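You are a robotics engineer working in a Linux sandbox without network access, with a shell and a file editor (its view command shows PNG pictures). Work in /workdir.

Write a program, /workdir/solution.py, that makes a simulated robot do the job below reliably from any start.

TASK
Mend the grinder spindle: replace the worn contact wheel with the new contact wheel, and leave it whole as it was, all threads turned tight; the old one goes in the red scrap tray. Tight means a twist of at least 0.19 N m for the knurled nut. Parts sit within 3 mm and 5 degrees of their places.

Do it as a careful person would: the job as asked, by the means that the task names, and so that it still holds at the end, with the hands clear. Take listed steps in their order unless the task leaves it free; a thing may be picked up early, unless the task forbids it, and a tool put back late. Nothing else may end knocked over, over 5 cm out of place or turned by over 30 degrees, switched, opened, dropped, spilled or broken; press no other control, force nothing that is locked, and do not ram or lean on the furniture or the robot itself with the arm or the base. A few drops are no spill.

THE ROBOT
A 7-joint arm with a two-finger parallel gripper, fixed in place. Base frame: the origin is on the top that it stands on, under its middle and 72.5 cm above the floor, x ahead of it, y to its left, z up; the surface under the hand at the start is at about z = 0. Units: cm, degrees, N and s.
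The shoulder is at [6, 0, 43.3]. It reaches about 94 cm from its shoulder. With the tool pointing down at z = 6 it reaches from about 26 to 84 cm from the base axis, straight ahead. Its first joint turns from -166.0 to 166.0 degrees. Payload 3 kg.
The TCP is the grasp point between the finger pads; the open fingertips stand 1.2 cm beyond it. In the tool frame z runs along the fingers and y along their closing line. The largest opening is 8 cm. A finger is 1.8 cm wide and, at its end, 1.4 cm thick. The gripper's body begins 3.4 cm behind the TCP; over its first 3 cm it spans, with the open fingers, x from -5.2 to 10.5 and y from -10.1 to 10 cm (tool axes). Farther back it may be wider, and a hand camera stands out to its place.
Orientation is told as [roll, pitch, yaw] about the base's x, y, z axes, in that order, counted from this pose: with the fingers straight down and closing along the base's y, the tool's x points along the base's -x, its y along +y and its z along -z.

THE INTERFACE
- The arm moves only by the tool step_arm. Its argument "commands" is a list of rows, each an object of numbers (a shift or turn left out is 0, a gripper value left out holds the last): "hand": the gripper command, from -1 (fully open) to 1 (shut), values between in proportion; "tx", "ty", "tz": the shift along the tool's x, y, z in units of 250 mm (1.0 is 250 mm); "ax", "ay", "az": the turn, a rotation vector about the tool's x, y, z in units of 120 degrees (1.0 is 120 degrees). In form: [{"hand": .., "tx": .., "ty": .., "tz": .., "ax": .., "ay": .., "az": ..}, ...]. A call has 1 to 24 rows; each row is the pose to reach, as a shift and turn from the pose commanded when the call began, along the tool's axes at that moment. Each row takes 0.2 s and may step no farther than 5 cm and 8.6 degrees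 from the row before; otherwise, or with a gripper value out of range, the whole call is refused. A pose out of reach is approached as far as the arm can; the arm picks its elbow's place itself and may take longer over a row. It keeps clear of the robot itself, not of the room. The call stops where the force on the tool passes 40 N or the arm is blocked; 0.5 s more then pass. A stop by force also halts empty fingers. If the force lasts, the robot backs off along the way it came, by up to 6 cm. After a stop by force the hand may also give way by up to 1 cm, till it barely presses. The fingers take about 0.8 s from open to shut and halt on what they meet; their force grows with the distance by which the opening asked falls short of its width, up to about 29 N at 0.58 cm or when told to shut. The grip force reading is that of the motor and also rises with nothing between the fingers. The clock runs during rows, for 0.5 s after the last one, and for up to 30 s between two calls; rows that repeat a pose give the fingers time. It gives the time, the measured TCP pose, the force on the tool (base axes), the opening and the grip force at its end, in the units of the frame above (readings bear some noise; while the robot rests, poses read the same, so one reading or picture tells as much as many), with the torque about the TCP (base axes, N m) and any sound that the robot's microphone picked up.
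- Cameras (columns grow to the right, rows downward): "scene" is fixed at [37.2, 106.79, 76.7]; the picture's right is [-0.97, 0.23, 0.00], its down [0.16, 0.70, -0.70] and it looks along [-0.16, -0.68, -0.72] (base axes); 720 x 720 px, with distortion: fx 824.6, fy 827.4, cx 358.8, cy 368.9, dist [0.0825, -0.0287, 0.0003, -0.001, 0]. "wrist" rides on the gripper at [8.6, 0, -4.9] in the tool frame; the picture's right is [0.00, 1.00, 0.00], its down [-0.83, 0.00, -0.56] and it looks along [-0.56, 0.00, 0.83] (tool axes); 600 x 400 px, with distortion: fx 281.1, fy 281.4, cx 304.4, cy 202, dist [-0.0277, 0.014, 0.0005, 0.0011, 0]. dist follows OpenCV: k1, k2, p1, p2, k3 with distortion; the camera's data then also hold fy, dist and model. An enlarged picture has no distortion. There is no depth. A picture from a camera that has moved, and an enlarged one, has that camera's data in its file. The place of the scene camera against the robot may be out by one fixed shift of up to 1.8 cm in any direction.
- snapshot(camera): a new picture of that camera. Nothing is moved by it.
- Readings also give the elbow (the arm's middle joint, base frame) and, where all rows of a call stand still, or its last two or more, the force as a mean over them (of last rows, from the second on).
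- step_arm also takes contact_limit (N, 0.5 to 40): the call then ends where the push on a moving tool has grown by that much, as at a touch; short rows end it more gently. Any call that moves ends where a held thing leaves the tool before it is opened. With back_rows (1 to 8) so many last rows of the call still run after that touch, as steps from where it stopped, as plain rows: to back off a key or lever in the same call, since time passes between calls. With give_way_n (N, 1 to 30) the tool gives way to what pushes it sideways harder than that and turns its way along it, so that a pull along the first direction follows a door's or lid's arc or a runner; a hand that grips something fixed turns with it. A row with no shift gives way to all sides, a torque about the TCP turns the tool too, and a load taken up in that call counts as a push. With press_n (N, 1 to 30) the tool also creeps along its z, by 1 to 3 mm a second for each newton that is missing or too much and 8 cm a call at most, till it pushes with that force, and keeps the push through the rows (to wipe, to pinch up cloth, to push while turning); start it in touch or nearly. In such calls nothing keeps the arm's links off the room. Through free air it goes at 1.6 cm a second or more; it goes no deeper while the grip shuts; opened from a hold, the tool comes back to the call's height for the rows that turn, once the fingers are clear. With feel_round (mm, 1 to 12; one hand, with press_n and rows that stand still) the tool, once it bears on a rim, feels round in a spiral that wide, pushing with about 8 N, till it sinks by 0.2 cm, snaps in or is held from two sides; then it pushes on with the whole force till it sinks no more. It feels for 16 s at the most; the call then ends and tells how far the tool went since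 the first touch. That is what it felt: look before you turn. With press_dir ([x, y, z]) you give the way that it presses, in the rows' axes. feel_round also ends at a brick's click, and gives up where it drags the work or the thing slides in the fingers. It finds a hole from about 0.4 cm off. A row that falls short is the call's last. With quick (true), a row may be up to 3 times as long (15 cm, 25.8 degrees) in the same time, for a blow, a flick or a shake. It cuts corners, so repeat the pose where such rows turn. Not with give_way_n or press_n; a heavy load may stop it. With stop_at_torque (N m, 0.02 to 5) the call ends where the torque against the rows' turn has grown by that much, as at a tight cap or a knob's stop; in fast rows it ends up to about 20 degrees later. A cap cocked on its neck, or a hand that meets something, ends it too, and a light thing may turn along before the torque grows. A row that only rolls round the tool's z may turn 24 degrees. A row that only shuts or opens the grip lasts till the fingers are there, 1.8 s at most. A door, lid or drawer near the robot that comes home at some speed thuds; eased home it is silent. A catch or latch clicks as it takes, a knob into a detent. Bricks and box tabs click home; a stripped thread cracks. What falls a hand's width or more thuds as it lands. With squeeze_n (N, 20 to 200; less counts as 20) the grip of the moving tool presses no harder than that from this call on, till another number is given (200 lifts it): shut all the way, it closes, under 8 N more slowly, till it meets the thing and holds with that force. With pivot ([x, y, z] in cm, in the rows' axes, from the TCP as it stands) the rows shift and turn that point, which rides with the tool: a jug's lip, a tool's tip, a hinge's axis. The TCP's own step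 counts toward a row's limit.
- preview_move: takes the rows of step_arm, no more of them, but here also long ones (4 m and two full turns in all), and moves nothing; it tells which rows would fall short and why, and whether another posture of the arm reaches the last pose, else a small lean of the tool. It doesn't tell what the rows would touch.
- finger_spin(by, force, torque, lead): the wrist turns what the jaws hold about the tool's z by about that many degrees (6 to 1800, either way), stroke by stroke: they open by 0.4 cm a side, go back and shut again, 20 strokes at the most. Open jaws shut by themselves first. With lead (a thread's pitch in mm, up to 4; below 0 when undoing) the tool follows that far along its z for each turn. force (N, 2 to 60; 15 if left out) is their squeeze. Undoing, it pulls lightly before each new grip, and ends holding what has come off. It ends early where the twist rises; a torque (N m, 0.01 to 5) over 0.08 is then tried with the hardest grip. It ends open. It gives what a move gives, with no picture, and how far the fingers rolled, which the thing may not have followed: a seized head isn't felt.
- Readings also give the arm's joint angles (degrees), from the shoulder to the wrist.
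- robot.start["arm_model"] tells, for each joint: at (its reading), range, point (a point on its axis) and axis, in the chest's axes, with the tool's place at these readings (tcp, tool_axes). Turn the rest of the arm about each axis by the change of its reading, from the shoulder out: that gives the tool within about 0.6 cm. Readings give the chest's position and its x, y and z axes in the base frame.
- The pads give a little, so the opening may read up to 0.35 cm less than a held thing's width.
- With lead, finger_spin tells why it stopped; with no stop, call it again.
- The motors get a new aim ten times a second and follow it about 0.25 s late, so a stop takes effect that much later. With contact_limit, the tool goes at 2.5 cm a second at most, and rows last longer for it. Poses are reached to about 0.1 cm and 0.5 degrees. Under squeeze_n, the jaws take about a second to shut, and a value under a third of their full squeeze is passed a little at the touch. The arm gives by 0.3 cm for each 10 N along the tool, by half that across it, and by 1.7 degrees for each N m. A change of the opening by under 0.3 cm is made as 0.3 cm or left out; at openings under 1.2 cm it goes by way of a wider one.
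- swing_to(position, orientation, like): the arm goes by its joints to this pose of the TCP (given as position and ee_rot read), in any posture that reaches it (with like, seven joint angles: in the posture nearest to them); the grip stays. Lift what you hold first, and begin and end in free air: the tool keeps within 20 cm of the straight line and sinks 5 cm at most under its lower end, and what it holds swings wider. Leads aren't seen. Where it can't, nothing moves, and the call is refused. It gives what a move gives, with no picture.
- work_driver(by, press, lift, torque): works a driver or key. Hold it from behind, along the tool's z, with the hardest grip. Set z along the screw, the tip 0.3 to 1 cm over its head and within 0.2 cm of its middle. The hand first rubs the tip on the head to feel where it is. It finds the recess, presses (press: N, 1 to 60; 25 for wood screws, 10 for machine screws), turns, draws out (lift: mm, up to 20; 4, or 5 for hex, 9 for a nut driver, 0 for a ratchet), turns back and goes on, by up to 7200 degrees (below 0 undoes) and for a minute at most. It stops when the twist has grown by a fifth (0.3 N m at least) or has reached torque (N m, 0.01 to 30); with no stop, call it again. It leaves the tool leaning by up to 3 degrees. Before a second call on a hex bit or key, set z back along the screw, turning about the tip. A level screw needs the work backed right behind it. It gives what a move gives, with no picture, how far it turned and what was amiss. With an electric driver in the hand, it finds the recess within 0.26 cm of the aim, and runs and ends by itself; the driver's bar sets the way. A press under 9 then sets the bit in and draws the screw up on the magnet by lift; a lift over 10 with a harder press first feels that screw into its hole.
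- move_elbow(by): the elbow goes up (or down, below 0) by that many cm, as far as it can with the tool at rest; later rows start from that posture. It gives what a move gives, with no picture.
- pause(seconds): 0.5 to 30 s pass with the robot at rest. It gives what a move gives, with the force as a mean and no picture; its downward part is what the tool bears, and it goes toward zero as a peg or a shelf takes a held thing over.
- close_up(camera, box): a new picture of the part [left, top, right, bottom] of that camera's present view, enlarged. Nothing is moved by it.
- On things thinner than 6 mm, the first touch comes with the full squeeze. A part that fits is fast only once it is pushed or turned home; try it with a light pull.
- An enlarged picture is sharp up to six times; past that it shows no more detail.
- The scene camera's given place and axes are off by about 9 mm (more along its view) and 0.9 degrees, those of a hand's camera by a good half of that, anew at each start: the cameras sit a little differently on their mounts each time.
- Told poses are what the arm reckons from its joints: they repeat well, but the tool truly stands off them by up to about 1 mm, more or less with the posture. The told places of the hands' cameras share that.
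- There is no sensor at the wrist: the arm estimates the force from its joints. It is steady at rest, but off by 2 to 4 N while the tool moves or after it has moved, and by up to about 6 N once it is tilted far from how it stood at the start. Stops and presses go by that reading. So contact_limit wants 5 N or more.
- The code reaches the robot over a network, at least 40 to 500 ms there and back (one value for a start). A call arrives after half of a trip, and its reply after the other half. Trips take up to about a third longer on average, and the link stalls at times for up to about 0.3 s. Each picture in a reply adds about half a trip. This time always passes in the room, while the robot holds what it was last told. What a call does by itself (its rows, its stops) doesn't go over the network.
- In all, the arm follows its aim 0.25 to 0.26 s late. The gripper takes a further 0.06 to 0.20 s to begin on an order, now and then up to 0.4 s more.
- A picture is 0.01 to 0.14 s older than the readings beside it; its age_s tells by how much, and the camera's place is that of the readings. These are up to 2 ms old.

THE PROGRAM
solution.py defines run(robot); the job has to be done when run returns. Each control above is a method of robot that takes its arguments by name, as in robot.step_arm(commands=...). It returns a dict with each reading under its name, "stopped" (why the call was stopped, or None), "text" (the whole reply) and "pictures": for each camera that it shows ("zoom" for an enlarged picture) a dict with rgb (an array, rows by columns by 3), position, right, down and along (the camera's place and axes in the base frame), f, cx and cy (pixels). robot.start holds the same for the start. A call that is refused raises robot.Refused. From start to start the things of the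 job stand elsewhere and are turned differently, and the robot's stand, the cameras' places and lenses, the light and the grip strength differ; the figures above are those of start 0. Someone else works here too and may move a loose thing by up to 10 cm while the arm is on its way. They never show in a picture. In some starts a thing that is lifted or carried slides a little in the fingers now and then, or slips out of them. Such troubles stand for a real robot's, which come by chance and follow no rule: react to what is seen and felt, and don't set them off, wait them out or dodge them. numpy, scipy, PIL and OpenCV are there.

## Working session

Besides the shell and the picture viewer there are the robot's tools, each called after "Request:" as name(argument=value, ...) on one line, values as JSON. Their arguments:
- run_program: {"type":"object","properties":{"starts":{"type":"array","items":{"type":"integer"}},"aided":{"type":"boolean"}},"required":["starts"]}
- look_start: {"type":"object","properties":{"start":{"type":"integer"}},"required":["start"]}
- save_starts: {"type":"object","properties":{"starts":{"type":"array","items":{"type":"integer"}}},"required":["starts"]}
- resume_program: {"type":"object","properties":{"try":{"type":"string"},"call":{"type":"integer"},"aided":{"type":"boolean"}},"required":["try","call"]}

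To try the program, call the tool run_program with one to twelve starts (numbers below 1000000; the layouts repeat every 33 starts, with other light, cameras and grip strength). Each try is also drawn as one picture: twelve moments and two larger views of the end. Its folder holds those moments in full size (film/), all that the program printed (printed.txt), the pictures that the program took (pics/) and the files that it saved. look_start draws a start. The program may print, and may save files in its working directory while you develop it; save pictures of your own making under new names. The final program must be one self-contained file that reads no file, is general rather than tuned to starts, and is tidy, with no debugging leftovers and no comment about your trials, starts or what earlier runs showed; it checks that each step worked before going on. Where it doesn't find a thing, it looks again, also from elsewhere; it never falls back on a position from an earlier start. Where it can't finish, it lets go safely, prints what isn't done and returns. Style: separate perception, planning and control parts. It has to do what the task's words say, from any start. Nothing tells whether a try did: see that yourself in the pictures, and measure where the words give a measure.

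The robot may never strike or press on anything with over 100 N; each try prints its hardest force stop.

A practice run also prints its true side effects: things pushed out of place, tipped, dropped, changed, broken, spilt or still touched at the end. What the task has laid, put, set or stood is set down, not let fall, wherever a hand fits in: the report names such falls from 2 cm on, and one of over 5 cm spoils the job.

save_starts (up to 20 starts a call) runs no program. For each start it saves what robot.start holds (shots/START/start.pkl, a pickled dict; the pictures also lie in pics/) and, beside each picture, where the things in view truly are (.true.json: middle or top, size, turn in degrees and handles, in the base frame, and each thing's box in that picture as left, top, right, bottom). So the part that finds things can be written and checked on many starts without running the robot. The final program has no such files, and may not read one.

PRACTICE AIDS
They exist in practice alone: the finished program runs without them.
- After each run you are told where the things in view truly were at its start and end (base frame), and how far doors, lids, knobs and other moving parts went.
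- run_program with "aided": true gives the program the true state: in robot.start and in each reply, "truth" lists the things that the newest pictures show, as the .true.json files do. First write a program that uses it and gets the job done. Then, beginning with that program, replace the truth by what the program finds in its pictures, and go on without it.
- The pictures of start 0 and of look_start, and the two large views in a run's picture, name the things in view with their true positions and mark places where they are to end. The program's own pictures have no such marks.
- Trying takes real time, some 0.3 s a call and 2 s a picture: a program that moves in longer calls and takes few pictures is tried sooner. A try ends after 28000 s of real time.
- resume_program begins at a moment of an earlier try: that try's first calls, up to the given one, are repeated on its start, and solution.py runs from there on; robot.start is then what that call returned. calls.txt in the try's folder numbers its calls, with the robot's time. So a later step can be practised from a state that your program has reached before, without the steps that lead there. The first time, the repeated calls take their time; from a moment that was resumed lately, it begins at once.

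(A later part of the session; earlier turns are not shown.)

```bash
cd /workdir; cat dev/p1_perception.py
```

```text
# ======================================================================================
# Perception
# ======================================================================================

def tints(rgb):
    """Per pixel: log(red / green), log(blue / green) and log brightness."""
    logs = np.log(cv2.GaussianBlur(rgb.astype(np.float32), (0, 0), 1.0) + 4.0)
    return np.dstack([logs[..., 0] - logs[..., 1], logs[..., 2] - logs[..., 1], logs.mean(axis=2)])


def bench_tint(rgb):
    """The tint of the bench: the greenest of those that fill a good share of the picture."""
    pixels = tints(rgb).reshape(-1, 3)[::3]
    pixels = pixels[pixels[:, 2] > 3.3]
    counts, reds, blues = np.histogram2d(pixels[:, 0], pixels[:, 1], bins=80, range=[[-1.3, 0.7], [-1, 1]])
    counts = cv2.GaussianBlur(counts, (0, 0), 1.0)
    peaks = np.argwhere((counts == cv2.dilate(counts, np.ones((5, 5)))) & (counts > 0.12 * counts.max()))
    red, blue = min(((reds[i], blues[j]) for i, j in peaks), key=sum)
    near = np.hypot(pixels[:, 0] - red - 0.0125, pixels[:, 1] - blue - 0.0125) < 0.05
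    return np.median(pixels[near], axis=0)


def ramp(values, low, high):
    return np.clip((values - low) / (high - low), 0.0, 1.0)


# How surely a pixel has a colour, from its tint less that of the bench.
COLOURS = {
    "bench": lambda r, b, v: ramp(np.hypot(r, b), 0.13, 0.08) * ramp(v, -1.2, -0.9),
    "pale": lambda r, b, v: ramp(np.hypot(r, b), 0.1, 0.15) * ramp(v, -0.05, 0.15),
    "red": lambda r, b, v: ramp(r, 0.5, 0.7) * ramp(b, -0.3, -0.15),
    "orange": lambda r, b, v: ramp(r, 0.55, 0.7) * ramp(b, -0.1, -0.25),
    "brown": lambda r, b, v: ramp(r, 0.27, 0.37) * ramp(r, 0.8, 0.65) * ramp(b, 0.1, 0.03) * ramp(b, -0.45, -0.3),
    "blue": lambda r, b, v: ramp(b - r, 0.35, 0.55),
    "brass": lambda r, b, v: ramp(b, -0.2, -0.35) * ramp(r, 0.1, 0.2) * ramp(r, 0.75, 0.6),
    "black": lambda r, b, v: (np.maximum(ramp(v, 0.35, 0.15) * ramp(r + b, 0.1, 0.2), ramp(v, -0.8, -1.1))
                              * ramp(abs(r - b), 0.3, 0.2) * ramp(r, 0.45, 0.35)),
}


class View:
    """A picture and its camera.  `mount` is how the camera truly sits against its told place: a
    turn (radians) and a shift, in its own axes.  `cover` holds boxes, as corners, that hide things."""

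    def __init__(self, picture, bench, mount=np.zeros(6), cover=()):
        self.picture = picture
        self.rgb = cv2.GaussianBlur(picture["rgb"].astype(np.float32), (0, 0), 0.8)
        self.tint = tints(picture["rgb"]) - bench.astype(np.float32)
        self.cover = cover
        self.set_mount(mount)

    def set_mount(self, mount):
        self.origin, self.axes = self.place(mount)
        self.open = np.ones(self.rgb.shape[:2], np.float32)
        for corners in self.cover:
            cv2.fillConvexPoly(self.open, cv2.convexHull(self.project(corners).round().astype(np.int32)), 0.0)

    def place(self, mount):
        told = np.array([self.picture[k] for k in ("right", "down", "along")], float).T
        return self.picture["position"] + told @ mount[3:], told @ Rotation.from_rotvec(mount[:3]).as_matrix()

    def project(self, points, mount=None):
        origin, axes = (self.origin, self.axes) if mount is None else self.place(mount)
        local = (points - origin) @ axes
        depth = np.maximum(local[..., 2], 0.5)
        x, y = np.clip(local[..., 0] / depth, -3, 3), np.clip(local[..., 1] / depth, -3, 3)
        k1, k2, p1, p2, k3 = self.picture.get("dist", np.zeros(5))
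        r2 = np.minimum(x * x + y * y, 2.0)
        gain = 1 + r2 * (k1 + r2 * (k2 + r2 * k3))
        x, y = x * gain + 2 * p1 * x * y + p2 * (r2 + 2 * x * x), y * gain + p1 * (r2 + 2 * y * y) + 2 * p2 * x * y
        return np.stack([self.picture["cx"] + self.picture["f"] * x,
                         self.picture["cy"] + self.picture.get("fy", self.picture["f"]) * y], axis=-1)

    def colour(self, name):
        return COLOURS[name](*np.moveaxis(self.tint, 2, 0)).astype(np.float32)

    @staticmethod
    def sample(image, pixels):
        """The image at an array of pixels (rows by columns by 2); 0 outside it."""
        return cv2.remap(image, pixels.astype(np.float32), None, cv2.INTER_LINEAR, borderMode=cv2.BORDER_CONSTANT)


def circle(radius, height, count):
    angles = (np.arange(count) + 0.5) * 2 * np.pi / count
    return np.c_[radius * np.cos(angles), radius * np.sin(angles), np.full(count, height)]


def outline(shape, spare):
    """Points all around a shape, that far out from it."""
    return np.vstack([circle(outer + spare, z, 24) for _, outer, low, high in shape.rings
                      for z in (low - spare, high + spare)])


def grid(centre, half, step):
    """The (x, y) of a square grid, rows by columns by 2."""
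    offsets = np.arange(-int(half / step), int(half / step) + 1) * step
    return np.dstack(np.meshgrid(centre[0] + offsets, centre[1] + offsets))


def colour_scores(view, marks, feet):
    """For each foot (x, y, z): how well the colours around it match the marks, from 0 to 1."""
    shown, lacking = [], []
    for colour, radius, height, sign in marks:
        pixels = view.project(feet[:, None] + circle(radius, height, 16))
        seen = view.sample(view.open, pixels)
        share = (view.sample(view.colour(colour), pixels) * seen).sum(axis=1) / np.maximum(seen.sum(axis=1), 9)
        (shown if sign > 0 else lacking).append(share)
    return np.mean(shown, axis=0) - (np.mean(lacking, axis=0) if lacking else 0.0)


def search(view, shape, centre, half, height=0.0):
    """The best place for the shape's colours within a square, standing at that height: (xy, score)."""
    places = grid(centre, half, max(0.3, half / 80))
    flat = places.reshape(-1, 2)
    scores = colour_scores(view, shape.marks, np.c_[flat, np.full(len(flat), height)])
    best = flat[cv2.GaussianBlur(scores.reshape(places.shape[:2]), (0, 0), 0.8).argmax()]
    flat = grid(best, 0.4 * shape.radius + 0.5, 0.1).reshape(-1, 2)
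    scores = colour_scores(view, shape.marks, np.c_[flat, np.full(len(flat), height)])
    weights = np.maximum(scores - scores.max() + 0.06, 0.0)
    return weights @ flat / weights.sum(), float(scores.max())


def find_tray(view, centre, half, least=100.0):
    """The middle of the red square that best fits what the view shows near a place, or None where
    under `least` square cm of it are seen."""
    step = 0.25
    places = grid(centre, half + TRAY_SIDE, step)
    pixels = view.project(np.dstack([places, np.full(places.shape[:2], TRAY.height - 0.5)]))
    red, bench = (view.sample(view.colour(name) * view.open, pixels) for name in ("red", "bench"))
    offsets = grid((0, 0), 0.75 * TRAY_SIDE, step)
    distance = np.linalg.norm(places - centre, axis=2)
    fits = []
    for yaw in range(0, 90, 5):
        square = np.maximum(abs(offsets @ heading(yaw)), abs(offsets @ heading(yaw + 90))) < TRAY_SIDE / 2
        reds, bare = (cv2.filter2D(image, -1, square * step ** 2, borderType=cv2.BORDER_CONSTANT)
                      for image in (red, bench))
        score = np.where(distance < half, reds - bare - 0.05 * distance, -np.inf)
        best = np.unravel_index(score.argmax(), score.shape)
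        fits.append((score[best], reds[best], bare[best], places[best]))
    _, reds, bare, xy = max(fits, key=lambda fit: fit[0])
    return xy if reds > least and bare < 0.25 * reds else None


def posed(points, pose):
    """Points of a shape whose foot is at pose[:3] and which is tipped by the turn pose[3:5] (radians)."""
    return Rotation.from_rotvec([pose[3], pose[4], 0.0]).apply(points) + pose[:3]


def visible_edges(view, shape, pose):
    """Points on the shape's edges that the view shows, and their tangents, in the shape's axes."""
    points = np.vstack([circle(r, z, int(30 + 14 * r)) for r, z in shape.edges])
    eye = Rotation.from_rotvec([pose[3], pose[4], 0.0]).inv().apply(view.origin - pose[:3])
    rays = (eye - points) / np.linalg.norm(eye - points, axis=1, keepdims=True)
    along = points[:, None] + rays[:, None] * np.geomspace(0.08, 12.0, 70)[:, None]
    r, z = np.hypot(along[..., 0], along[..., 1]), along[..., 2]
    hidden = np.zeros(len(points), bool)
    for inner, outer, low, high in shape.rings:
        hidden |= ((r > inner + 0.01) & (r < outer - 0.01) & (z > low) & (z < high)).any(axis=1)
    hidden |= view.sample(view.open, view.project(posed(points, pose))[None])[0] < 0.99
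    points = points[~hidden]
    return points, np.c_[-points[:, 1], points[:, 0], np.zeros(len(points))] / np.hypot(*points.T[:2])[:, None]


@dataclass
class Matches:
    """Edge points of a shape, with the picture's edges that lie nearest to them."""
    view: View
    points: np.ndarray
    pixels: np.ndarray
    normals: np.ndarray     # across the edge, scaled so that a miss comes out in cm
    weights: np.ndarray

    def misses(self, pose, mount=None):
        return ((self.view.project(posed(self.points, pose), mount) - self.pixels) * self.normals).sum(axis=1)


def match_edges(view, shape, pose, reach):
    """Pair the shape's edges with the clearest edge of the picture within `reach` cm of each."""
    points, tangents = visible_edges(view, shape, pose)
    if len(points) < 20:
        return None
    world = posed(points, pose)
    pixels = view.project(world)
    along = view.project(posed(points + 0.01 * tangents, pose)) - pixels
    normals = along[:, ::-1] * [1, -1] / np.linalg.norm(along, axis=1, keepdims=True)
    scale = view.picture["f"] / np.maximum((world - view.origin) @ view.axes[:, 2], 1.0)
    span = max(3.0, reach * np.median(scale))
    steps = np.arange(-span - 1, span + 1.01, 0.5)
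    across = pixels[:, None] + steps[:, None] * normals[:, None]
    sideways = normals[:, None, ::-1] * [1, -1]
    profile = sum(view.sample(view.rgb, across + k * sideways) for k in (-2, -1, 0, 1, 2)) / 5
    usable = cv2.erode(view.sample(view.open, across), np.ones((1, 7)))[:, 2:-2] > 0.99
    strength = np.linalg.norm(profile[:, 4:] - profile[:, :-4], axis=2) * usable
    strength /= np.sqrt(profile.mean(axis=(1, 2)) + 20.0)[:, None]
    steps = steps[2:-2]
    peaks = np.pad((strength[:, 1:-1] >= strength[:, :-2]) & (strength[:, 1:-1] > strength[:, 2:]), ((0, 0), (1, 1)))
    best = (np.minimum(strength, 2.0) * peaks * np.exp(-(steps / span) ** 2)).argmax(axis=1)
    rows = np.arange(len(points))
    weights = ramp(strength[rows, best] * peaks[rows, best], 0.25, 1.2)
    return Matches(view, points, pixels + steps[best, None] * normals, normals / scale[:, None], weights)


def fit_shape(view, shape, pose, freedom, reach=0.4):
    """Move the shape along the rows of `freedom` (each a typical change of its pose) till its edges
    lie on those of the picture.  Gives the pose and the share of the edges that were then found."""
    start, freedom = np.asarray(pose, float), np.asarray(freedom, float)
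    amounts = np.zeros(len(freedom))
    for span in (reach, reach, reach / 2, reach / 2, 0.1, 0.07):
        matches = match_edges(view, shape, start + amounts @ freedom, span)
        if matches is None:
            return start, 0.0
        amounts = least_squares(
            lambda a: np.r_[matches.weights * matches.misses(start + a @ freedom) / (span / 4), 0.5 * a],
            amounts, loss="cauchy", max_nfev=12).x
    pose = start + amounts @ freedom
    return pose, float(np.mean((np.abs(matches.misses(pose)) < 0.045) * matches.weights))


UPRIGHT = np.eye(5)[:3] * 0.4       # the freedom of a thing that stands level


def calibrate(views, shape, poses):
    """From views of one fixed shape, and where each puts it: the camera's mount and the shape's foot."""
    def misses(x):
        return np.concatenate([m.weights * m.misses(np.r_[x[6:], 0, 0], x[:6]) / (span / 4) for m in matches]
                              + [x[:3] / 0.003, x[3:6] / 0.2, x[8:] / 0.01])

    x = np.r_[np.zeros(6), np.mean(poses, axis=0)[:2], 0.0]
    for span in (0.12, 0.25, 0.12, 0.07):
        matches = [m for m in (match_edges(v, shape, p, span) for v, p in zip(views, poses)) if m]
        x = least_squares(misses, x, loss="soft_l1", x_scale="jac", max_nfev=25).x
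        poses = [np.r_[x[6:], 0, 0]] * len(views)
        for view in views:
            view.set_mount(x[:6])
    agreement = min(np.mean((np.abs(m.misses(poses[0])) < 0.08) * m.weights) for m in matches)
    return x[:6], x[6:], float(agreement)


def fit_held(view, part, tcp, yaw):
    """The pose of a part between the fingers, and how well it fits.  It may have slid or rocked."""
    ahead, across = np.r_[heading(yaw), 0.0], np.r_[heading(yaw + 90), 0.0]
    freedom = np.array([[*ahead * 0.4, 0, 0], [*across * 0.1, 0, 0], [0, 0, 0.4, 0, 0],
                        [0, 0, 0, *across[:2] * 0.1], [0, 0, 0, *ahead[:2] * 0.005]])
    tries = sorted(((out, down, rock) for out in (0, -0.4, 0.4) for down in (0, 0.45, 0.9) for rock in (0, -0.25, 0.25)),
                   key=np.count_nonzero)
    best = (None, 0.0)
    for out, down, rock in tries:
        foot = tcp + Rotation.from_rotvec(across * rock).apply([0, 0, -part.grip - down]) + ahead * out
        fit = fit_shape(view, part.shape, [*foot, *across[:2] * rock], freedom, reach=0.3)
        best = max(best, fit, key=lambda f: f[1])
        if best[1] > 0.75:
            break
    return best


class Eyes:
    """Takes pictures and turns them into views."""

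    def __init__(self, robot, arm):
        self.robot, self.arm = robot, arm
        self.mount = np.zeros(6)
        self.margin = 0.6           # around the fingers' outline, while the mount is not known
        self.bench = None
        told = robot.start["pictures"]["wrist"]
        self.lens = dict(told, position=arm.axes.T @ (told["position"] - arm.position),
                         **{k: arm.axes.T @ told[k] for k in ("right", "down", "along")})

    def scene(self):
        picture = self.robot.snapshot(camera="scene")["pictures"]["scene"]
        return View(picture, bench_tint(picture["rgb"]))

    def wide(self, held=None):
        """The hand camera's whole picture, less the part that is held.  The first one has to show
        a good deal of the bench."""
        picture = self.robot.snapshot(camera="wrist")["pictures"]["wrist"]
        if self.bench is None:
            self.bench = bench_tint(picture["rgb"])
        hull = [outline(held.shape, 0.3) + self.arm.position - [0, 0, held.grip]] if held else []
        return self.hand_view(picture, hull)

    def close(self, foot, shape, spare=0.8):
        """The hand camera's picture, enlarged around a shape that is expected at that place."""
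        around = (outline(shape, spare) + foot - self.arm.position) @ self.arm.axes
        pixels = View(self.lens, self.bench, self.mount).project(around)
        size = np.array(self.lens["rgb"].shape[1::-1])
        low, high = np.clip(pixels.min(axis=0), 0, size), np.clip(pixels.max(axis=0), 0, size)
        half = size / 2 * np.clip(((high - low) / size).max(), 0.3, 1.0)
        middle = np.clip((low + high) / 2, half, size - half)
        box = [int(v) for v in (*(middle - half), *(middle + half))]
        return self.hand_view(self.robot.close_up(camera="wrist", box=box)["pictures"]["zoom"])

    def hand_view(self, picture, cover=()):
        fingers = [self.arm.position + box @ self.arm.axes.T for box in finger_boxes(self.arm.opening, self.margin)]
        return View(picture, self.bench, self.mount, [*fingers, *cover])
```

```bash
cd /workdir; cat dev/p2_planning.py dev/p3_control.py
```

```text
# ======================================================================================
# Planning
# ======================================================================================

def box_points(low, high, step=1.4):
    """Points on the faces of a box."""
    ticks = [np.linspace(a, b, int(np.ceil((b - a) / step)) + 1) for a, b in zip(low, high)]
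    points = np.stack(np.meshgrid(*ticks), axis=-1).reshape(-1, 3)
    return points[((points == low) | (points == high)).any(axis=1)]


HAND_BODY = np.vstack([
    box_points((-2.2, -10.3, -9.8), (2.2, 10.3, -3.4)), box_points((-5.3, -1.7, -8.3), (-2.2, 1.7, -4.4)),
    [(x, y, z) for x, z in ((9.5, -4.8), (11.0, -6.9), (7.6, -6.2), (6.0, -7.5), (4.0, -8.0)) for y in (-1.2, 0, 1.2)],
    *(circle(r, z, 24) for r, z in ((8.0, -12.0), (6.0, -17.0), (7.0, -22.0), (6.0, -28.0)))])


def hand_points(opening):
    """Points on the outside of the fingers, the hand and the wrist, in tool axes."""
    return np.vstack([*finger_boxes(opening), HAND_BODY])


def from_stand(xy):
    """The level offsets of places from the nearest point of the robot's plate."""
    return xy - np.clip(xy, *STAND_CORNERS)


class Bench:
    """What stands on the bench: the known things, and walls wherever something large and pale,
    such as the leaflet, hides it."""
    HALF = 70
    WALL_HEIGHT = 28.0

    def __init__(self, spindle):
        self.spindle = spindle
        self.cells = grid(spindle, self.HALF, 1.0)
        self.bare = np.zeros(self.cells.shape[:2], bool)
        self.pale = np.zeros(self.cells.shape[:2], bool)
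        self.low = np.linalg.norm(from_stand(self.cells), axis=2) < 2.0
        self.things = {}
        self.note_stack(STACK)

    def note_stack(self, parts):
        self.note("spindle", self.spindle, SPINDLE_BASE + spindle_with(parts))

    def note(self, name, xy, shape):
        self.things[name] = (np.array(xy, float), shape)
        self.low |= np.linalg.norm(self.cells - xy, axis=2) < shape.radius + 3.0

    def forget(self, name):
        self.things.pop(name, None)

    def add_view(self, view):
        pixels = view.project(np.dstack([self.cells, np.zeros(self.bare.shape)]))
        self.bare |= view.sample(view.colour("bench") * view.open, pixels) > 0.5
        self.pale |= view.sample(view.colour("pale") * view.open, pixels) > 0.5

    def walls(self):
        unknown = ~(self.bare | self.low)
        patches = cv2.blur((self.pale & unknown).astype(np.float32), (7, 7)) > 0.6
        return unknown & (self.distance_map(~patches) < 10.0)

    def distance_map(self, free):
        free = cv2.medianBlur(free.astype(np.uint8), 3)
        return cv2.distanceTransform(free, cv2.DIST_L2, 5) - cv2.distanceTransform(1 - free, cv2.DIST_L2, 5)

    def at(self, image, xy):
        index = np.clip(np.round(xy - self.cells[0, 0]).astype(int), 0, 2 * self.HALF)
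        return image[index[..., 1], index[..., 0]]

    def clearance(self, points, ignore):
        """For each set of points (sets by points by 3): how near it comes to anything."""
        xy, z = points[..., :2], points[..., 2]
        gaps = [np.maximum(self.at(self.distance_map(~self.walls()), xy) - 1.0, z - self.WALL_HEIGHT),
                np.maximum(np.linalg.norm(from_stand(xy), axis=-1), z - STAND_TOP),
                np.linalg.norm(xy - SHOULDER[:2], axis=-1) - 9.0]
        for name, (middle, shape) in self.things.items():
            if name not in ignore:
                gaps += [np.maximum(np.linalg.norm(xy - middle, axis=-1) - radius, z - top)
                         for _, radius, _, top in shape.rings]
        return np.min(gaps, axis=0).min(axis=-1)

    def yaws(self, tcp, lean, opening, ignore):
        """The yaws at which the hand can come straight down to that place, the best first."""
        turns = np.arange(-80, 161, 10)
        axes = np.array([tool_axes(bearing(tcp) + turn, lean) for turn in turns])
        room = self.clearance(tcp + hand_points(opening) @ axes.transpose(0, 2, 1), ignore)
        stretch = np.linalg.norm(tcp - 21.0 * axes[:, :, 2] - SHOULDER, axis=1)
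        cost = 0.015 * np.abs(turns) + 2.0 * np.maximum(3.0 - room, 0) + 0.3 * np.maximum(stretch - 68.0, 0)
        return [bearing(tcp) + turns[k] for k in np.argsort(cost) if room[k] > 0.3]

    def parking_places(self, part, opening):
        """Bare places where the part can be left and fetched again, the best first."""
        places = self.cells[::2, ::2].reshape(-1, 2)
        reach = np.linalg.norm(places - SHOULDER[:2], axis=1)
        good = (self.at(self.distance_map(self.bare), places) > 6.0) & (reach > 36.0) & (reach < 64.0)
        for name, (middle, shape) in self.things.items():
            if name != part.name:
                good &= np.linalg.norm(places - middle, axis=1) > shape.radius + part.shape.radius + 5.0
        places = places[good]
        places = places[np.argsort(np.linalg.norm(places - self.spindle, axis=1))[:150]]
        hands = np.array([[*xy, part.grip] + hand_points(opening) @ tool_axes(bearing(xy), part.lean).T
                          for xy in places]).reshape(len(places), -1, 3)
        room = self.clearance(hands, [part.name])
        return places[np.argsort(np.linalg.norm(places - self.spindle, axis=1) + 10.0 * np.maximum(2.5 - room, 0))]

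    def low_way(self, begin, end, part, ignore=()):
        """Poses along the straight way between two, with the held part no higher than it has to be:
        the less far it can fall, the better."""
        change = np.abs(np.subtract(end, begin))
        length = np.hypot(*change[:2])
        way = np.linspace(begin, end, int(max(length / 0.4, change[3:].max() / 3.0)) + 2)
        hand = hand_points(part.width)
        underside = np.vstack([circle(r, -part.grip, 40) for r in np.linspace(0.1, part.shape.radius, 7)])
        for pose in way:
            points = np.vstack([underside, hand @ tool_axes(*pose[3:]).T])
            xy = pose[:2] + points[:, :2]
            tops = np.where(np.linalg.norm(from_stand(xy), axis=1) < 0.5, STAND_TOP, LITTLE_THINGS_TOP)
            for name, (middle, shape) in self.things.items():
                if name not in ignore:
                    distance = np.linalg.norm(xy - middle, axis=1)
                    for _, radius, _, top in shape.rings:
                        tops = np.maximum(tops, top * (distance < radius + 0.8))
            pose[2] = (tops - points[:, 2]).max() + HEADROOM
        steps = np.arange(len(way)) * max(length / len(way), 0.2)
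        way[:, 2] = (way[:, 2] - 3.0 * np.abs(steps[:, None] - steps)).max(axis=1)
        return way


def clear_of_stand(xy, radius):
    """The nearest place from which a disc can be lifted past the robot's plate."""
    offset = from_stand(xy)
    distance = np.linalg.norm(offset)
    if distance < 0.1:
        offset, distance = heading(bearing(xy)), 1.0
    return xy + offset / distance * max(radius + 1.5 - distance, 0.0)


# ======================================================================================
# Control
# ======================================================================================

class Arm:
    """Moves the tool through poses: x, y, z, yaw and lean.  The yaw is not wrapped, so that the
    wrist is always wound back the way it came."""
    ROWS_PER_CALL = 20

    def __init__(self, robot):
        self.robot = robot
        self.reading = robot.start
        self.gripped = None         # the opening at which the fingers shut on something
        self.anchor()

    @property
    def position(self):
        return np.array(self.reading["position"], float)

    @property
    def axes(self):
        return Rotation.from_euler("xyz", self.reading["ee_rot"], degrees=True).as_matrix() @ TOOL_DOWN

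    @property
    def opening(self):
        return self.reading["gripper_width"]

    @property
    def holding(self):
        return self.gripped is not None and self.gripped > 0.5 and abs(self.opening - self.gripped) < 0.3

    @property
    def pose(self):
        return np.array([*self.aim, self.yaw, self.lean])

    def told(self, words):
        return words in self.reading["text"]

    def anchor(self):
        """Take the measured pose for the commanded one."""
        self.aim, self.aim_axes = self.position, self.axes
        x, y, z = self.aim_axes.T
        wound = bearing(self.aim) - self.reading["joint angles"][6]
        self.yaw = wound + (np.degrees(np.arctan2(-y[0], y[1])) - wound + 180.0) % 360.0 - 180.0
        self.lean = float(np.degrees(np.arctan2(x[2], -z[2])))

    def rows(self, way):
        rows, last = [], np.zeros(3)
        for *point, yaw, lean in way:
            shift = self.aim_axes.T @ (point - self.aim)
            turn = Rotation.from_matrix(self.aim_axes.T @ tool_axes(yaw, lean)).as_rotvec(degrees=True)
            if np.linalg.norm(turn - last) > 180.0:
                turn *= 1.0 - 360.0 / np.linalg.norm(turn)
            last = turn
            rows.append(dict(zip(("tx", "ty", "tz", "ax", "ay", "az"), map(float, (*shift / 25.0, *turn / 120.0)))))
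        return rows

    def follow(self, way, step=3.5, turn=7.5, touch=None):
        """Move through poses, by `step` cm and `turn` degrees a row at most.  With `touch` (N) the move
        ends at a push that strong.  Tells whether it went all the way."""
        way = np.vstack([self.pose, way])
        changes = np.diff(way, axis=0)
        efforts = np.maximum(np.linalg.norm(changes[:, :3], axis=1) / step, np.linalg.norm(changes[:, 3:], axis=1) / turn)
        progress = np.r_[0.0, np.cumsum(efforts + 1e-6)]
        count = int(np.ceil(progress[-1]))
        shares = np.ones(count) if touch or count == 1 else np.r_[0.5, np.ones(count - 1), 0.5, 0.2]
        marks = progress[-1] * np.cumsum(shares) / shares.sum()
        poses = np.array([np.interp(marks, progress, column) for column in way.T]).T
        guard = {"contact_limit": touch} if touch else {}
        for rows in np.array_split(poses, -(-len(poses) // self.ROWS_PER_CALL)):
            self.reading = self.robot.step_arm(commands=self.rows(rows), **guard)
            if self.told("left the tool"):
                self.gripped = 0.0
            line = rows[-1, :3] - self.aim
            if self.told("row's line") and line.any():
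                self.aim = self.aim + line * (line @ (self.position - self.aim)) / (line @ line)
                return False
            if self.reading["stopped"] or self.told("out of reach") or np.linalg.norm(self.position - rows[-1, :3]) > 1.5:
                self.anchor()
                return False
            self.aim, (self.yaw, self.lean) = rows[-1, :3], rows[-1, 3:]
            self.aim_axes = tool_axes(self.yaw, self.lean)
        return True

    def move(self, point, **how):
        """A straight move that keeps the tool's turn."""
        return self.follow([*point, self.yaw, self.lean], **how)

    def complete(self, way, **how):
        """A move that has to go all the way, and must not lose what is held."""
        held = self.holding
        arrived = self.follow(way, **how)
        if held and not self.holding:
            raise Setback("it slipped out of the fingers")
        if not arrived:
            raise Setback(f"the arm did not get there ({self.reading['stopped'] or 'out of reach'})")

    def go(self, point, **how):
        self.complete([*point, self.yaw, self.lean], **how)

    def rise(self, height, **how):
        if self.aim[2] < height - 0.1:
            self.go([*self.aim[:2], height], **how)

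    def settle(self, pose):
        """Go to a pose in free air, and take out what the arm is off by."""
        pose = np.asarray(pose, float)
        for _ in range(3):
            if not np.allclose(self.pose, pose, atol=0.005):
                self.complete(pose, step=1.5)
            turned = Rotation.from_matrix(self.axes.T @ tool_axes(*pose[3:])).magnitude()
            if np.linalg.norm(self.position - pose[:3]) < 0.06 and turned < np.radians(0.4):
                return
            self.anchor()
        self.complete(pose, step=1.5)

    def way_over(self, pose):
        """The way up to travelling height, across, and down to a pose."""
        pose = np.asarray(pose, float)
        if np.linalg.norm(self.aim[:2] - pose[:2]) < 1.5 and np.abs(self.pose[3:] - pose[3:]).sum() < 4.0:
            return pose[None]
        top = np.linspace(self.pose, pose, 5)
        top[:, 2] = max(TRAVEL_HEIGHT, self.aim[2], pose[2])
        return np.vstack([top, pose])

    def travel(self, pose):
        """Take the empty hand to a pose."""
        way = self.way_over(pose)
        for leg in (way[:1], way[1:-1], way[-1:]):
            if len(leg) and not np.allclose(leg[-1], self.pose, atol=0.1):
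                self.complete(leg)
        self.settle(pose)

    def reaches(self, pose):
        return self.robot.preview_move(commands=self.rows(self.way_over(pose)))["text"].startswith("every row")

    def open(self, opening):
        if self.gripped is not None or abs(self.opening - opening) > 0.3:
            self.reading = self.robot.step_arm(commands=[{"hand": 1.0 - opening / 4.0}])
        self.gripped = None

    def close(self):
        self.reading = self.robot.step_arm(commands=[{"hand": 1.0}])
        self.gripped = self.opening

    def feel_down(self, force):
        """Press straight down, and feel round for the way where the held part bears on a rim."""
        self.reading = self.robot.step_arm(commands=[{}, {}], press_n=force, feel_round=4.0,
                                           press_dir=[float(v) for v in -self.aim_axes[2]])
        if self.told("left the tool"):
            self.gripped = 0.0
        self.anchor()

    def spin(self, degrees, torque=None):
        """Turn what is between the fingers along the nut's thread."""
        limit = {"torque": torque} if torque else {}
        self.reading = self.robot.finger_spin(by=degrees, lead=float(np.sign(degrees) * THREAD_PITCH_MM), **limit)
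        self.gripped = self.opening if self.reading["grip_force"] > 3.0 else None
        self.anchor()
```

```bash
cd /workdir; cat dev/p4_job.py
```

```text
# ======================================================================================
# The job
# ======================================================================================

ATTEMPTS = 6


def opening_for(part):
    return min(part.width + 2.2, 7.8)


class Job:
    def __init__(self, robot):
        self.arm = Arm(robot)
        self.eyes = Eyes(robot, self.arm)
        self.fitted = list(STACK)       # the parts that are on the spindle
        self.places = {}                # where each loose thing was last seen
        self.spindle = self.bench = None

    # ---- finding things ----

    def look_out(self, xy):
        """The hand camera's wide view from high above a place."""
        reach = np.clip(np.linalg.norm(xy - SHOULDER[:2]), 38.0, 56.0)
        self.arm.rise(LOOKOUT_HEIGHT)
        begin = bearing(self.arm.aim)
        for yaw in np.linspace(begin, bearing(xy), int(abs(bearing(xy) - begin) / 50) + 2)[1:]:
            self.arm.follow([*SHOULDER[:2] + reach * heading(yaw), LOOKOUT_HEIGHT, yaw, 30.0])
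        view = self.eyes.wide()
        if self.bench:
            self.bench.add_view(view)
        return view

    def find_spindle(self):
        shape = spindle_with(STACK)
        for turn in (0, 45, -45, 90, -90):
            guess, score = search(self.eyes.scene(), shape, SHOULDER[:2], 70)
            if score < 0.3 or turn:
                guess = SHOULDER[:2] + 45.0 * heading(turn)
            view = self.look_out(guess)
            xy, score = search(view, shape, guess, 30)
            if score > 0.35:
                return xy, view
            self.eyes.bench = None
        raise Trouble("the spindle is nowhere to be seen")

    def survey(self):
        """Find the spindle, learn the hand camera's mount from views of it, and map the bench."""
        self.arm.open(8.0)
        xy, overview = self.find_spindle()
        shape, yaw = spindle_with(STACK), bearing(xy)
        wide, views, poses = [overview], [], []
        for turn, lean, height in ((0, 45, 19.0), (130, 0, 18.5), (-60, 0, 18.5), (0, 0, 18.5)):
            self.arm.travel([*xy, height, yaw + turn, lean])
            view = self.eyes.close([*xy, 0.0], shape, spare=0.5)
            pose, quality = fit_shape(view, shape, [*search(view, shape, xy, 3)[0], 0, 0, 0], UPRIGHT, reach=0.5)
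            wide.append(self.eyes.wide())
            if quality > 0.3:
                views.append(view)
                poses.append(pose)
        if len(views) < 3:
            raise Setback("the spindle could not be measured")
        mount, foot, agreement = calibrate(views, shape, poses)
        if agreement < 0.35:
            raise Setback("the views of the spindle do not agree")
        self.eyes.mount, self.eyes.margin, self.spindle = mount, 0.1, foot[:2]
        self.bench = Bench(self.spindle)
        for view in wide:
            view.set_mount(mount)
            self.bench.add_view(view)
        self.seek(NEW_WHEEL, wide)
        self.seek_tray(wide)

    def remember(self, name, xy, shape):
        self.places[name] = xy
        self.bench.note(name, xy, shape)
        return xy

    def looks(self, around, views=()):
        """The views given, then one from above a place, then more from all around it."""
        yield from views
        yield self.look_out(around)
        for turn in (90, -90, 0, 180):
            yield self.look_out(around + 20.0 * heading(bearing(around) + turn))

    def seek(self, part, views=()):
        """Look for a part on the bench, beginning where it was last seen."""
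        around = self.places.get(part.name, self.spindle)
        for view in self.looks(around, views):
            xy, score = search(view, part.shape, around, 22 if part.name in self.places else 45)
            if score > 0.6:
                return self.remember(part.name, xy, part.shape)
        raise Trouble(f"the {part.name} is nowhere to be seen")

    def seek_tray(self, views=()):
        around = self.places.get("tray", self.spindle)
        for view in self.looks(around, views):
            xy = find_tray(view, around, 45)
            if xy is not None:
                return self.remember("tray", xy, TRAY)
        raise Trouble("the tray is nowhere to be seen")

    def measure(self, part, xy):
        """The exact place of a part that stands on the bench near there, or None."""
        view = self.eyes.close([*xy, 0.0], part.shape, spare=1.5)
        xy, score = search(view, part.shape, xy, 2.5)
        if score < 0.4:
            return None
        pose, quality = fit_shape(view, part.shape, [*xy, 0, 0, 0], UPRIGHT * [[1], [1], [0.02]])
        return pose[:2] if quality > 0.5 else None

    def height_on_spindle(self, part, expected):
        """With the hand above the spindle: the height of the part's foot on it, or None."""
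        shape = Shape(part.shape.rings + SHAFT.raised(-expected).rings, part.shape.edges, part.shape.marks)
        view = self.eyes.close([*self.spindle, expected], part.shape, spare=1.2)
        fits = [fit_shape(view, shape, [*self.spindle, expected + rise, 0, 0], UPRIGHT * [[0.05], [0.05], [1]])
                for rise in (0.0, 0.5, 1.0, -0.5)]
        pose, quality = max(fits, key=lambda fit: fit[1])
        colour = colour_scores(view, [mark for mark in part.shape.marks if mark[3] > 0], pose[None, :3])[0]
        if quality < 0.4 or colour < 0.4 or np.linalg.norm(pose[:2] - self.spindle) > 0.3:
            return None
        return pose[2]

    def held_pose(self, part):
        """Where the held part's foot is from the TCP, and by how many degrees it has rocked."""
        view = self.eyes.close(self.arm.position - [0, 0, part.grip], part.shape)
        pose, quality = fit_held(view, part, self.arm.position, self.arm.yaw)
        if quality < 0.4:
            raise Setback(f"the {part.name} does not sit in the fingers as it should")
        return pose[:3] - self.arm.position, float(np.degrees(pose[3:] @ heading(self.arm.yaw + 90)))

    # ---- handling ----

    def choose_yaw(self, part, tcp, ignore):
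        for yaw in self.bench.yaws(np.array(tcp), part.lean, opening_for(part), [part.name, *ignore])[:12]:
            if self.arm.reaches([*tcp, yaw, part.lean]):
                return yaw
        raise Setback("the hand finds no room for it")

    def spindle_yaw(self, part):
        return self.choose_yaw(part, [*self.spindle, part.seat + part.grip], ["spindle"])

    def hover(self, part):
        """Bring the empty hand above the spindle, turned as it is for that part."""
        self.arm.travel([*self.spindle, TRAVEL_HEIGHT, self.spindle_yaw(part), part.lean])

    def carry(self, part, xy, yaw):
        """Take the held part to just above a place."""
        self.bench.note_stack(self.fitted)
        way = self.bench.low_way(self.arm.pose, [*xy, 0.0, yaw, part.lean], part)
        self.arm.rise(way[0, 2], step=1.0)
        self.arm.complete(way, step=1.2, turn=5.0)
        self.arm.settle(way[-1])

    def reach_for(self, part, foot):
        """Lower the open fingers around a part."""
        arm = self.arm
        arm.open(opening_for(part))
        arm.go([*foot[:2], min(arm.aim[2], foot[2] + part.shape.height + 2.5)], step=2.0)
        arm.go([*foot[:2], foot[2] + part.grip], step=0.4, touch=8.0)

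    def grasp(self, part, foot):
        self.reach_for(part, foot)
        self.arm.close()
        if abs(self.arm.opening - part.width + 0.1) > 0.35:
            self.arm.open(opening_for(part))
            raise Setback(f"the fingers missed the {part.name}")

    def let_go(self, part):
        self.arm.open(opening_for(part))
        self.arm.rise(self.arm.aim[2] + 2.0, step=1.0)
        self.arm.rise(TRAVEL_HEIGHT)

    def undo_nut(self, height):
        """Spin the nut off its thread; it stays in the fingers."""
        self.grasp(NUT, [*self.spindle, height - 0.15])
        for _ in range(8):
            self.arm.spin(-1440)
            if self.arm.told("come off") and self.arm.holding:
                return
        raise Setback("the nut does not come off")

    def take_off(self, part):
        self.hover(part)
        height = self.height_on_spindle(part, part.seat)
        if height is None:
            raise Setback("it is not on the spindle")
        if part is NUT and height < THREAD_START + 0.2:
            self.undo_nut(height)
        else:
            self.grasp(part, [*self.spindle, height if abs(height - part.seat) > 0.25 else part.seat])
        self.fitted.remove(part)
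        self.lift_off(part)

    def lift_off(self, part):
        self.arm.rise(STUD_TOP + part.grip + HEADROOM, step=0.5, touch=18.0)

    def pick_up(self, part):
        """Take a part from the bench, wherever it has got to."""
        xy = self.places[part.name]
        for _ in range(5):
            yaw = self.choose_yaw(part, [*xy, part.grip], [])
            self.arm.open(8.0)
            self.arm.travel([*xy, part.grip + part.shape.radius + 3.0, yaw, part.lean])
            seen = self.measure(part, xy)
            if seen is None:
                xy = self.seek(part, [self.eyes.wide()])
                continue
            moved, xy = np.linalg.norm(seen - xy), seen
            self.remember(part.name, xy, part.shape)
            if moved < 1.5:
                break
        else:
            raise Trouble(f"the {part.name} does not stand where it can be gripped")
        self.arm.settle([*xy, self.arm.aim[2], yaw, part.lean])
        self.grasp(part, [*xy, 0.0])
        self.bench.forget(part.name)
        clear = clear_of_stand(xy, part.shape.radius)
        if np.linalg.norm(clear - xy) > 0.1:
            self.arm.rise(part.grip + 1.0, step=0.5)
            self.arm.go([*clear, self.arm.aim[2]], step=1.0)

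    def set_down(self, part, floor):
        """Lower the held part onto what is below it and let go.  Gives the place of its foot."""
        arm = self.arm
        offset, rock = self.held_pose(part)
        level = floor - offset[2]
        sag = part.shape.radius * abs(np.sin(np.radians(rock)))
        arm.go([*arm.aim[:2], min(arm.aim[2], level + sag + (3.5 if floor else 1.0))], step=2.0)
        arm.move([*arm.aim[:2], max(level - 0.15, floor + 1.3)], step=0.25, touch=6.0)
        if arm.position[2] > level + sag + 0.6:
            raise Setback(f"something is in the way of the {part.name}")
        xy = arm.position[:2] + offset[:2]
        self.let_go(part)
        return xy

    def is_bare(self, xy, part):
        """With the part in hand above a place: whether nothing lies there."""
        view = self.eyes.wide(part)
        self.bench.add_view(view)
        rings = [circle(r, 0.0, 24) for r in np.linspace(0.5, part.shape.radius + 3.0, 6)]
        pixels = view.project(np.vstack(rings) + [*xy, 0.0])[None]
        seen = view.sample(view.open, pixels) > 0.99
        return (view.sample(view.colour("bench"), pixels)[seen] < 0.3).sum() <= 3

    def park(self, part):
        """Leave the held part on a bare place of the bench."""
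        taken = []
        for xy in self.bench.parking_places(part, opening_for(part)):
            if any(np.linalg.norm(xy - other) < 6.0 for other in taken):
                continue
            yaws = self.bench.yaws(np.array([*xy, part.grip]), part.lean, opening_for(part), [part.name])
            if yaws and self.arm.reaches([*xy, part.grip, yaws[0], part.lean]):
                self.carry(part, xy, yaws[0])
                if self.is_bare(xy, part):
                    self.remember(part.name, self.set_down(part, 0.0), part.shape)
                    return
            taken.append(xy)
        raise Trouble(f"there is no room on the bench for the {part.name}")

    def lay_in_tray(self, part):
        """Lay the held wheel in the middle of the tray."""
        xy = self.places["tray"]
        for _ in range(5):
            yaw = self.choose_yaw(part, [*xy, TRAY_FLOOR + part.grip], ["tray"])
            self.carry(part, xy, yaw)
            seen = find_tray(self.eyes.wide(part), xy, 15, least=8.0)
            if seen is None:
                raise Setback("the tray is not where it was")
            moved, xy = np.linalg.norm(seen - xy), self.remember("tray", seen, TRAY)
            if moved < 1.2:
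                self.places[part.name] = self.set_down(part, TRAY_FLOOR)
                return
        raise Setback("the middle of the tray could not be found")

    def put_on(self, part):
        """Slide the held part down the spindle, as far as it goes."""
        arm = self.arm
        self.carry(part, self.spindle, self.spindle_yaw(part))
        offset, rock = self.held_pose(part)
        if abs(rock) > 4.0:
            raise Setback("it has rocked in the fingers")
        over = self.spindle - offset[:2]
        arm.settle([*over, STUD_TOP + 0.6 - offset[2], arm.yaw, arm.lean])
        rest = THREAD_START if part is NUT else part.seat
        arm.move([*over, rest + 0.6 - offset[2]], step=0.35, touch=9.0)
        if arm.position[2] + offset[2] < rest + 0.8:
            arm.move([*over, rest - 0.25 - offset[2]], step=0.15, touch=7.0)
        if arm.holding and arm.position[2] + offset[2] > rest + 0.2:
            arm.feel_down(9.0)
            offset = self.held_pose(part)[0] if arm.holding else offset
        if not arm.holding:
            raise Setback("it slipped out of the fingers")
        if arm.position[2] + offset[2] > rest + 0.3:
            raise Setback("it did not go down the spindle")
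        self.fitted.append(part)

    def press_cap(self):
        """Push the held cap till it snaps home."""
        arm = self.arm
        for _ in range(3):
            if arm.told("snap") or not arm.move(arm.aim - [0, 0, 0.3], step=0.1, touch=22.0):
                return

    def tighten_nut(self):
        for _ in range(5):
            self.arm.spin(1080, NUT_TORQUE)
            if self.arm.told("torque asked"):
                self.arm.spin(30, NUT_TORQUE_SNUG)
                return
        raise Setback("it does not get tight")

    def recover(self, part):
        """After a setback: get the hand free, and find out where the part is."""
        arm = self.arm
        if arm.holding and part not in self.fitted:
            if np.linalg.norm(arm.position[:2] - self.spindle) < 3.0:
                self.lift_off(part)
            return self.park(part)
        lost_at = arm.position[:2]
        self.let_go(part)
        if part in self.fitted:
            self.fitted.remove(part)
        if np.linalg.norm(lost_at - self.spindle) < 6.0:
            self.hover(part)
            if self.height_on_spindle(part, part.seat) is not None:
                return self.fitted.append(part)
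        self.places[part.name] = lost_at
        self.seek(part)

    # ---- the steps ----

    def remove(self, part):
        if part in self.fitted:
            self.take_off(part)
            self.park(part)

    def scrap(self, part):
        self.seek_tray([self.look_out(self.places["tray"])])
        if part in self.fitted:
            self.take_off(part)
        else:
            self.pick_up(part)
        self.lay_in_tray(part)
        view = self.eyes.wide()
        tray = find_tray(view, self.places["tray"], 15)
        xy, score = search(view, part.shape, self.places[part.name], 10, TRAY_FLOOR)
        if tray is None or score < 0.5 or np.linalg.norm(xy - tray) > 3.5:
            raise Setback("it does not lie in the tray")

    def install(self, part):
        if part not in self.fitted:
            self.pick_up(part)
            self.put_on(part)
        elif part in (NUT, CAP):
            self.hover(part)
            self.grasp(part, [*self.spindle, self.height_on_spindle(part, part.seat) or part.seat])
        if part is NUT:
            self.tighten_nut()
        if part is CAP:
            self.press_cap()
        self.let_go(part)
        self.hover(part)
        height = self.height_on_spindle(part, part.seat)
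        if height is None or abs(height - part.seat) > 0.25:
            raise Setback("it is not seated")

    def attempt(self, step, part):
        """Do a step; after a setback, find the part again and start the step anew."""
        for number in range(ATTEMPTS):
            try:
                if number:
                    self.recover(part)
                return step(part)
            except Setback as setback:
                print(f"{part.name}: {setback}")
        raise Trouble(f"the {part.name} could not be handled")

    def mend(self):
        self.survey()
        for part in (CAP, NUT, SLEEVE, FLANGE):
            self.attempt(self.remove, part)
        self.attempt(self.scrap, WORN_WHEEL)
        for part in (NEW_WHEEL, FLANGE, SLEEVE, NUT, CAP):
            self.attempt(self.install, part)
        self.arm.rise(25.0)

    def withdraw(self):
        """Lower what is in the fingers till it bears on something, let go and get clear."""
        arm = self.arm
        if arm.holding:
            arm.move([*arm.aim[:2], 1.3], step=0.4, touch=6.0)
        arm.open(min(arm.opening + 2.0, 8.0))
        arm.move([*arm.aim[:2], max(arm.aim[2], 25.0)], step=1.5)


def run(robot):
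    job = Job(robot)
    try:
        job.mend()
    except (Trouble, robot.Refused) as trouble:
        job.withdraw()
        print(f"Not finished: {trouble}.")
```

```bash
cd /workdir; cat dev/hooks.py; cat dev/build.sh dev/digest.sh; cat dev/tools.py; ls runs | tail -15
```

```text
# ---------------- practice-only logging ----------------
import pickle as _pk, functools as _ft, time as _time
np.set_printoptions(precision=2, suppress=True, linewidth=200)
_S = {'n': 0, 'truth': None, 'job': None}
def print(*a):
    open('log.txt', 'a').write(' '.join(str(x) for x in a) + '\n')
def say(*a):
    import builtins; builtins.print(*a)
def _fmt(v):
    if isinstance(v, (Part,)): return v.name
    if isinstance(v, (Shape, View, Job, Arm, Eyes)) or callable(v): return '.'
    if isinstance(v, (tuple, list)): return '(' + ','.join(_fmt(x) for x in v) + ')'
    if isinstance(v, (float, np.floating)): return f'{v:.2f}'
    return str(v)
def _trace(cls, name, truth=False):
    f = getattr(cls, name)
    @_ft.wraps(f)
    def g(self, *a, **k):
        arm = _S['job'].arm
        try:
            r = f(self, *a, **k)
        except Exception as e:
            print(f"{arm.reading['clock']:6.1f} {name}{_fmt(a)} !! {e}"); raise
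        t = ''
        if truth and _S['truth'] and a and isinstance(a[0], Part):
            x = [x for x in _S['truth'] if x['name'] == a[0].name]
            if x: t = f" TRUE {x[0]['centre'][:2]} z{x[0]['foot_top_z'][0]} tilt {x[0]['tilt']}"
        print(f"{arm.reading['clock']:6.1f} {name}{_fmt(a)} -> {_fmt(r)} @{arm.position} w{arm.opening} q{_S.get('q', 0):.2f} v{_S['n']}{t}")
        return r
    setattr(cls, name, g)
_init = Job.__init__
def _new_init(self, robot):
    class R:
        def __getattr__(s, k):
            v = getattr(robot, k)
            if k in ('start', 'Refused'): return v
            def call(**kw):
                r = v(**kw); _S['calls'] = _S.get('calls', 0) + 1
                if r.get('truth'): _S['truth'] = r['truth']
                extra = [l for l in r['text'].split('\n') if l.startswith('heard')]
                if k == 'step_arm': extra += [l[:150] for l in r['text'].split('\n') if l.startswith('out of reach')]
                if r.get('stopped') and 'as much as was ask' in r['stopped']: print(f"   [touch {r['position']} F{r['contact_force']} {extra or ''}]")
                elif 'left the tool' in (r.get('stopped') or ''): print(f"   [SLIP {r['clock']} {r['position']} r={np.linalg.norm(r['position'][:2] - self.spindle):.1f} {extra or ''}]")
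                elif r.get('stopped') or extra or k == 'finger_spin' and r.get('stopped'):
                    print(f"   [{k} {r.get('clock')} {r.get('position')} F{r.get('contact_force')} w{r.get('gripper_width')} roll {r.get('fingers rolled')} {(r.get('stopped') or '')[:70]} {extra or ''}]")
                return r
            return call
    _S['job'] = self; _S['robot'] = robot
    _init(self, R())
Job.__init__ = _new_init
_hv = Eyes.hand_view
def _new_hv(self, picture, *a):
    _S['n'] += 1
    _pk.dump(dict(pic=picture, reading={k: v for k, v in self.arm.reading.items() if k != 'pictures'}, truth=_S['truth'], mount=self.mount, bench=self.bench,
                  yaw=self.arm.yaw), open(f"v{_S['n']:03d}.pkl", 'wb'))
    return _hv(self, picture, *a)
Eyes.hand_view = _new_hv
_fs = fit_shape
def fit_shape(*a, **k):
    r = _fs(*a, **k)
    if _S.get('qn') != _S['n']: _S['q'] = 0; _S['qn'] = _S['n']
    _S['q'] = max(_S['q'], r[1]); return r
_cal = calibrate
def calibrate(views, shape, poses):
    r = _cal(views, shape, poses); print('calib rot', np.degrees(r[0][:3]), 'shift', r[0][3:], 'foot', r[1], 'agree', round(r[2], 2), 'n', len(views)); return r
for _n in ('measure', 'height_on_spindle', 'held_pose'): _trace(Job, _n, True)
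_trace(Job, 'seek', True)
for _n in ('seek_tray', 'set_down', 'put_on', 'find_spindle', 'is_bare', 'recover'): _trace(Job, _n)
_ftray = find_tray
def find_tray(*a, **k):
    r = _ftray(*a, **k); print('   tray', r, 'v', _S['n'], [x['top'] for x in _S['truth'] or [] if 'top' in x]); return r
_att = Job.attempt
def _new_att(self, step, part):
    b = self.bench; tag = f"{step.__name__}_{part.name.split()[-1] if 'wheel' not in part.name else part.name.split()[0]}"
    _pk.dump(dict(spindle=self.spindle, places=self.places, fitted=[p.name for p in self.fitted], mount=self.eyes.mount, tint=self.eyes.bench, bare=b.bare, low=b.low, pale=b.pale,
                  things={n: v[0] for n, v in b.things.items()}), open(f'state_{tag}.st', 'wb'))
    print(f"--- {tag} at call {_S.get('calls', 0)}")
    return _att(self, step, part)
Job.attempt = _new_att
def restore(robot, path):
    d = _pk.load(open(path, 'rb')); parts = {p.name: p for p in (*STACK, NEW_WHEEL)}
    robot.start['pictures'] = robot.snapshot(camera='wrist')['pictures']
    r = robot.pause(seconds=0.5); robot.start.update({k: v for k, v in r.items() if k != 'pictures'})
    job = Job(robot); job.spindle, job.places, job.fitted = d['spindle'], d['places'], [parts[n] for n in d['fitted']]
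    job.eyes.mount, job.eyes.bench, job.eyes.margin = d['mount'], d['tint'], 0.1
    job.bench = Bench(job.spindle); job.bench.bare, job.bench.low, job.bench.pale = d['bare'], d['low'], d['pale']
    for n, xy in d['things'].items():
        if n != 'spindle': job.bench.note(n, xy, TRAY if n == 'tray' else parts[n].shape)
    job.bench.note_stack(job.fitted)
    return job
def truth_of(robot, part):
    t = [x for x in robot.snapshot(camera='scene')['truth'] if x['name'] == part.name] or [x for x in robot.snapshot(camera='wrist')['truth'] if x['name'] == part.name]
    return t[0] if t else None
def drop_at(job, part, r, stack=None):
    """carry the held part toward the spindle along its way, and open the fingers r cm from the axis"""
    arm = job.arm; job.bench.note_stack(stack if stack is not None else job.fitted)
    way = job.bench.low_way(arm.pose, [*job.spindle, 0.0, job.spindle_yaw(part), part.lean], part)
    k = np.abs(np.linalg.norm(way[:, :2] - job.spindle, axis=1) - r).argmin()
    arm.rise(way[0, 2], step=1.0); arm.complete(way[:k + 1], step=1.2, turn=5.0)
    _S['robot'].step_arm(commands=[{'hand': 1.0 - (part.width + 0.45) / 4.0}] * 3); arm.gripped = 0.0
    arm.reading = _S['robot'].pause(seconds=2.0)
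    return way[k]
def next_count():
    import os
    n = int(open('/workdir/dev/count').read()); open('/workdir/dev/count', 'w').write(str(n + 1)); return n
#!/bin/bash
cd /workdir/dev; cat p0_head.py p1_perception.py p2_planning.py p3_control.py p4_job.py > ../solution.py
[ "$1" = final ] || cat hooks.py >> ../solution.py
[ -n "$2" ] && cat $2 >> ../solution.py
cd ..; python3 -c "import runpy; runpy.run_path('solution.py')"
#!/bin/bash
# digest.sh RUN : the notable lines of each try
cd /workdir; for d in runs/$1_start*; do echo "=== $d"; grep -E "SLIP|^[a-zA-Z]|step_arm|False|None @.*(measure|height_on)|(measure|height_on)[^>]*> None|seek\(" $d/log.txt | grep -v -E "heard: pop|^calib|seek\(new contact wheel,\(\.,\.,\.,\.,\.\)" | cut -c1-${2:-170} | head -${3:-14}; done
import pickle,glob,json,sys
for f in ('p0_head','p1_perception','p2_planning'): exec(open(f'/workdir/dev/{f}.py').read())
np.set_printoptions(precision=3,suppress=True,linewidth=200)
def load(path,bench=None,mount=None,margin=.1):
    d=pickle.load(open(path,'rb')); r=d['reading']
    R=Rotation.from_euler('xyz',r['ee_rot'],degrees=True).as_matrix()@TOOL_DOWN; p=np.array(r['position'])
    v=View(d['pic'],d['bench'] if bench is None else bench,d['mount'] if mount is None else mount,[p+b@R.T for b in finger_boxes(r['gripper_width'],margin)]); v.d=d; v.tcp=p; v.R=R
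    return v
def draw(view,shape=None,pose=None,k=2):
    im=cv2.resize(np.clip((view.picture['rgb']/255.)**.7*255*(0.7+0.3*view.open[...,None]),0,255).astype('uint8'),None,fx=k,fy=k,interpolation=cv2.INTER_CUBIC)
    if shape:
        p,_=visible_edges(view,shape,np.array(pose))
        if len(p):
            for u in view.project(posed(p,np.array(pose))): cv2.circle(im,(int((u[0]+.5)*k),int((u[1]+.5)*k)),2,(0,255,0),-1)
    return im
def sheet(ims,cols,path='/tmp/a.png',w=600):
    ims=[cv2.resize(i,(w,w*2//3),interpolation=cv2.INTER_AREA) for i in ims]
    while len(ims)%cols: ims.append(ims[0]*0)
    cv2.imwrite(path,np.vstack([np.hstack(ims[k:k+cols]) for k in range(0,len(ims),cols)])[...,::-1])
def load_bench(path):
    d=pickle.load(open(path,'rb')); parts={p.name:p for p in (*STACK,NEW_WHEEL)}
    b=Bench(d['spindle']); b.bare,b.low,b.pale=d['bare'],d['low'],d.get('pale',b.pale)
    for n,xy in d['things'].items():
        if n!='spindle': b.note(n,xy,TRAY if n=='tray' else parts[n].shape)
    b.note_stack([parts[n] for n in d['fitted']]); return b,d
def draw_bench(b,k=4):
    im=np.zeros(b.bare.shape+(3,),'uint8'); im[b.low]=(80,80,160); im[b.bare]=(60,160,60); im[b.walls()]=(200,60,60)
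    im=cv2.resize(im,None,fx=k,fy=k,interpolation=cv2.INTER_NEAREST); px=lambda p:tuple(int(v) for v in (np.array(p)-b.cells[0,0]+.5)*k)
    for n,(xy,s) in b.things.items(): cv2.circle(im,px(xy),int(s.radius*k),(255,255,255),1)
    cv2.circle(im,px(SHOULDER[:2]),5,(255,0,0),-1); return im,px
027_start4
028_start4
029_start4
030_start10
030_start13
030_start18
030_start2
030_start21
030_start27
030_start32
030_start5
030_start6
030_start7
030_start8
030_start9
```

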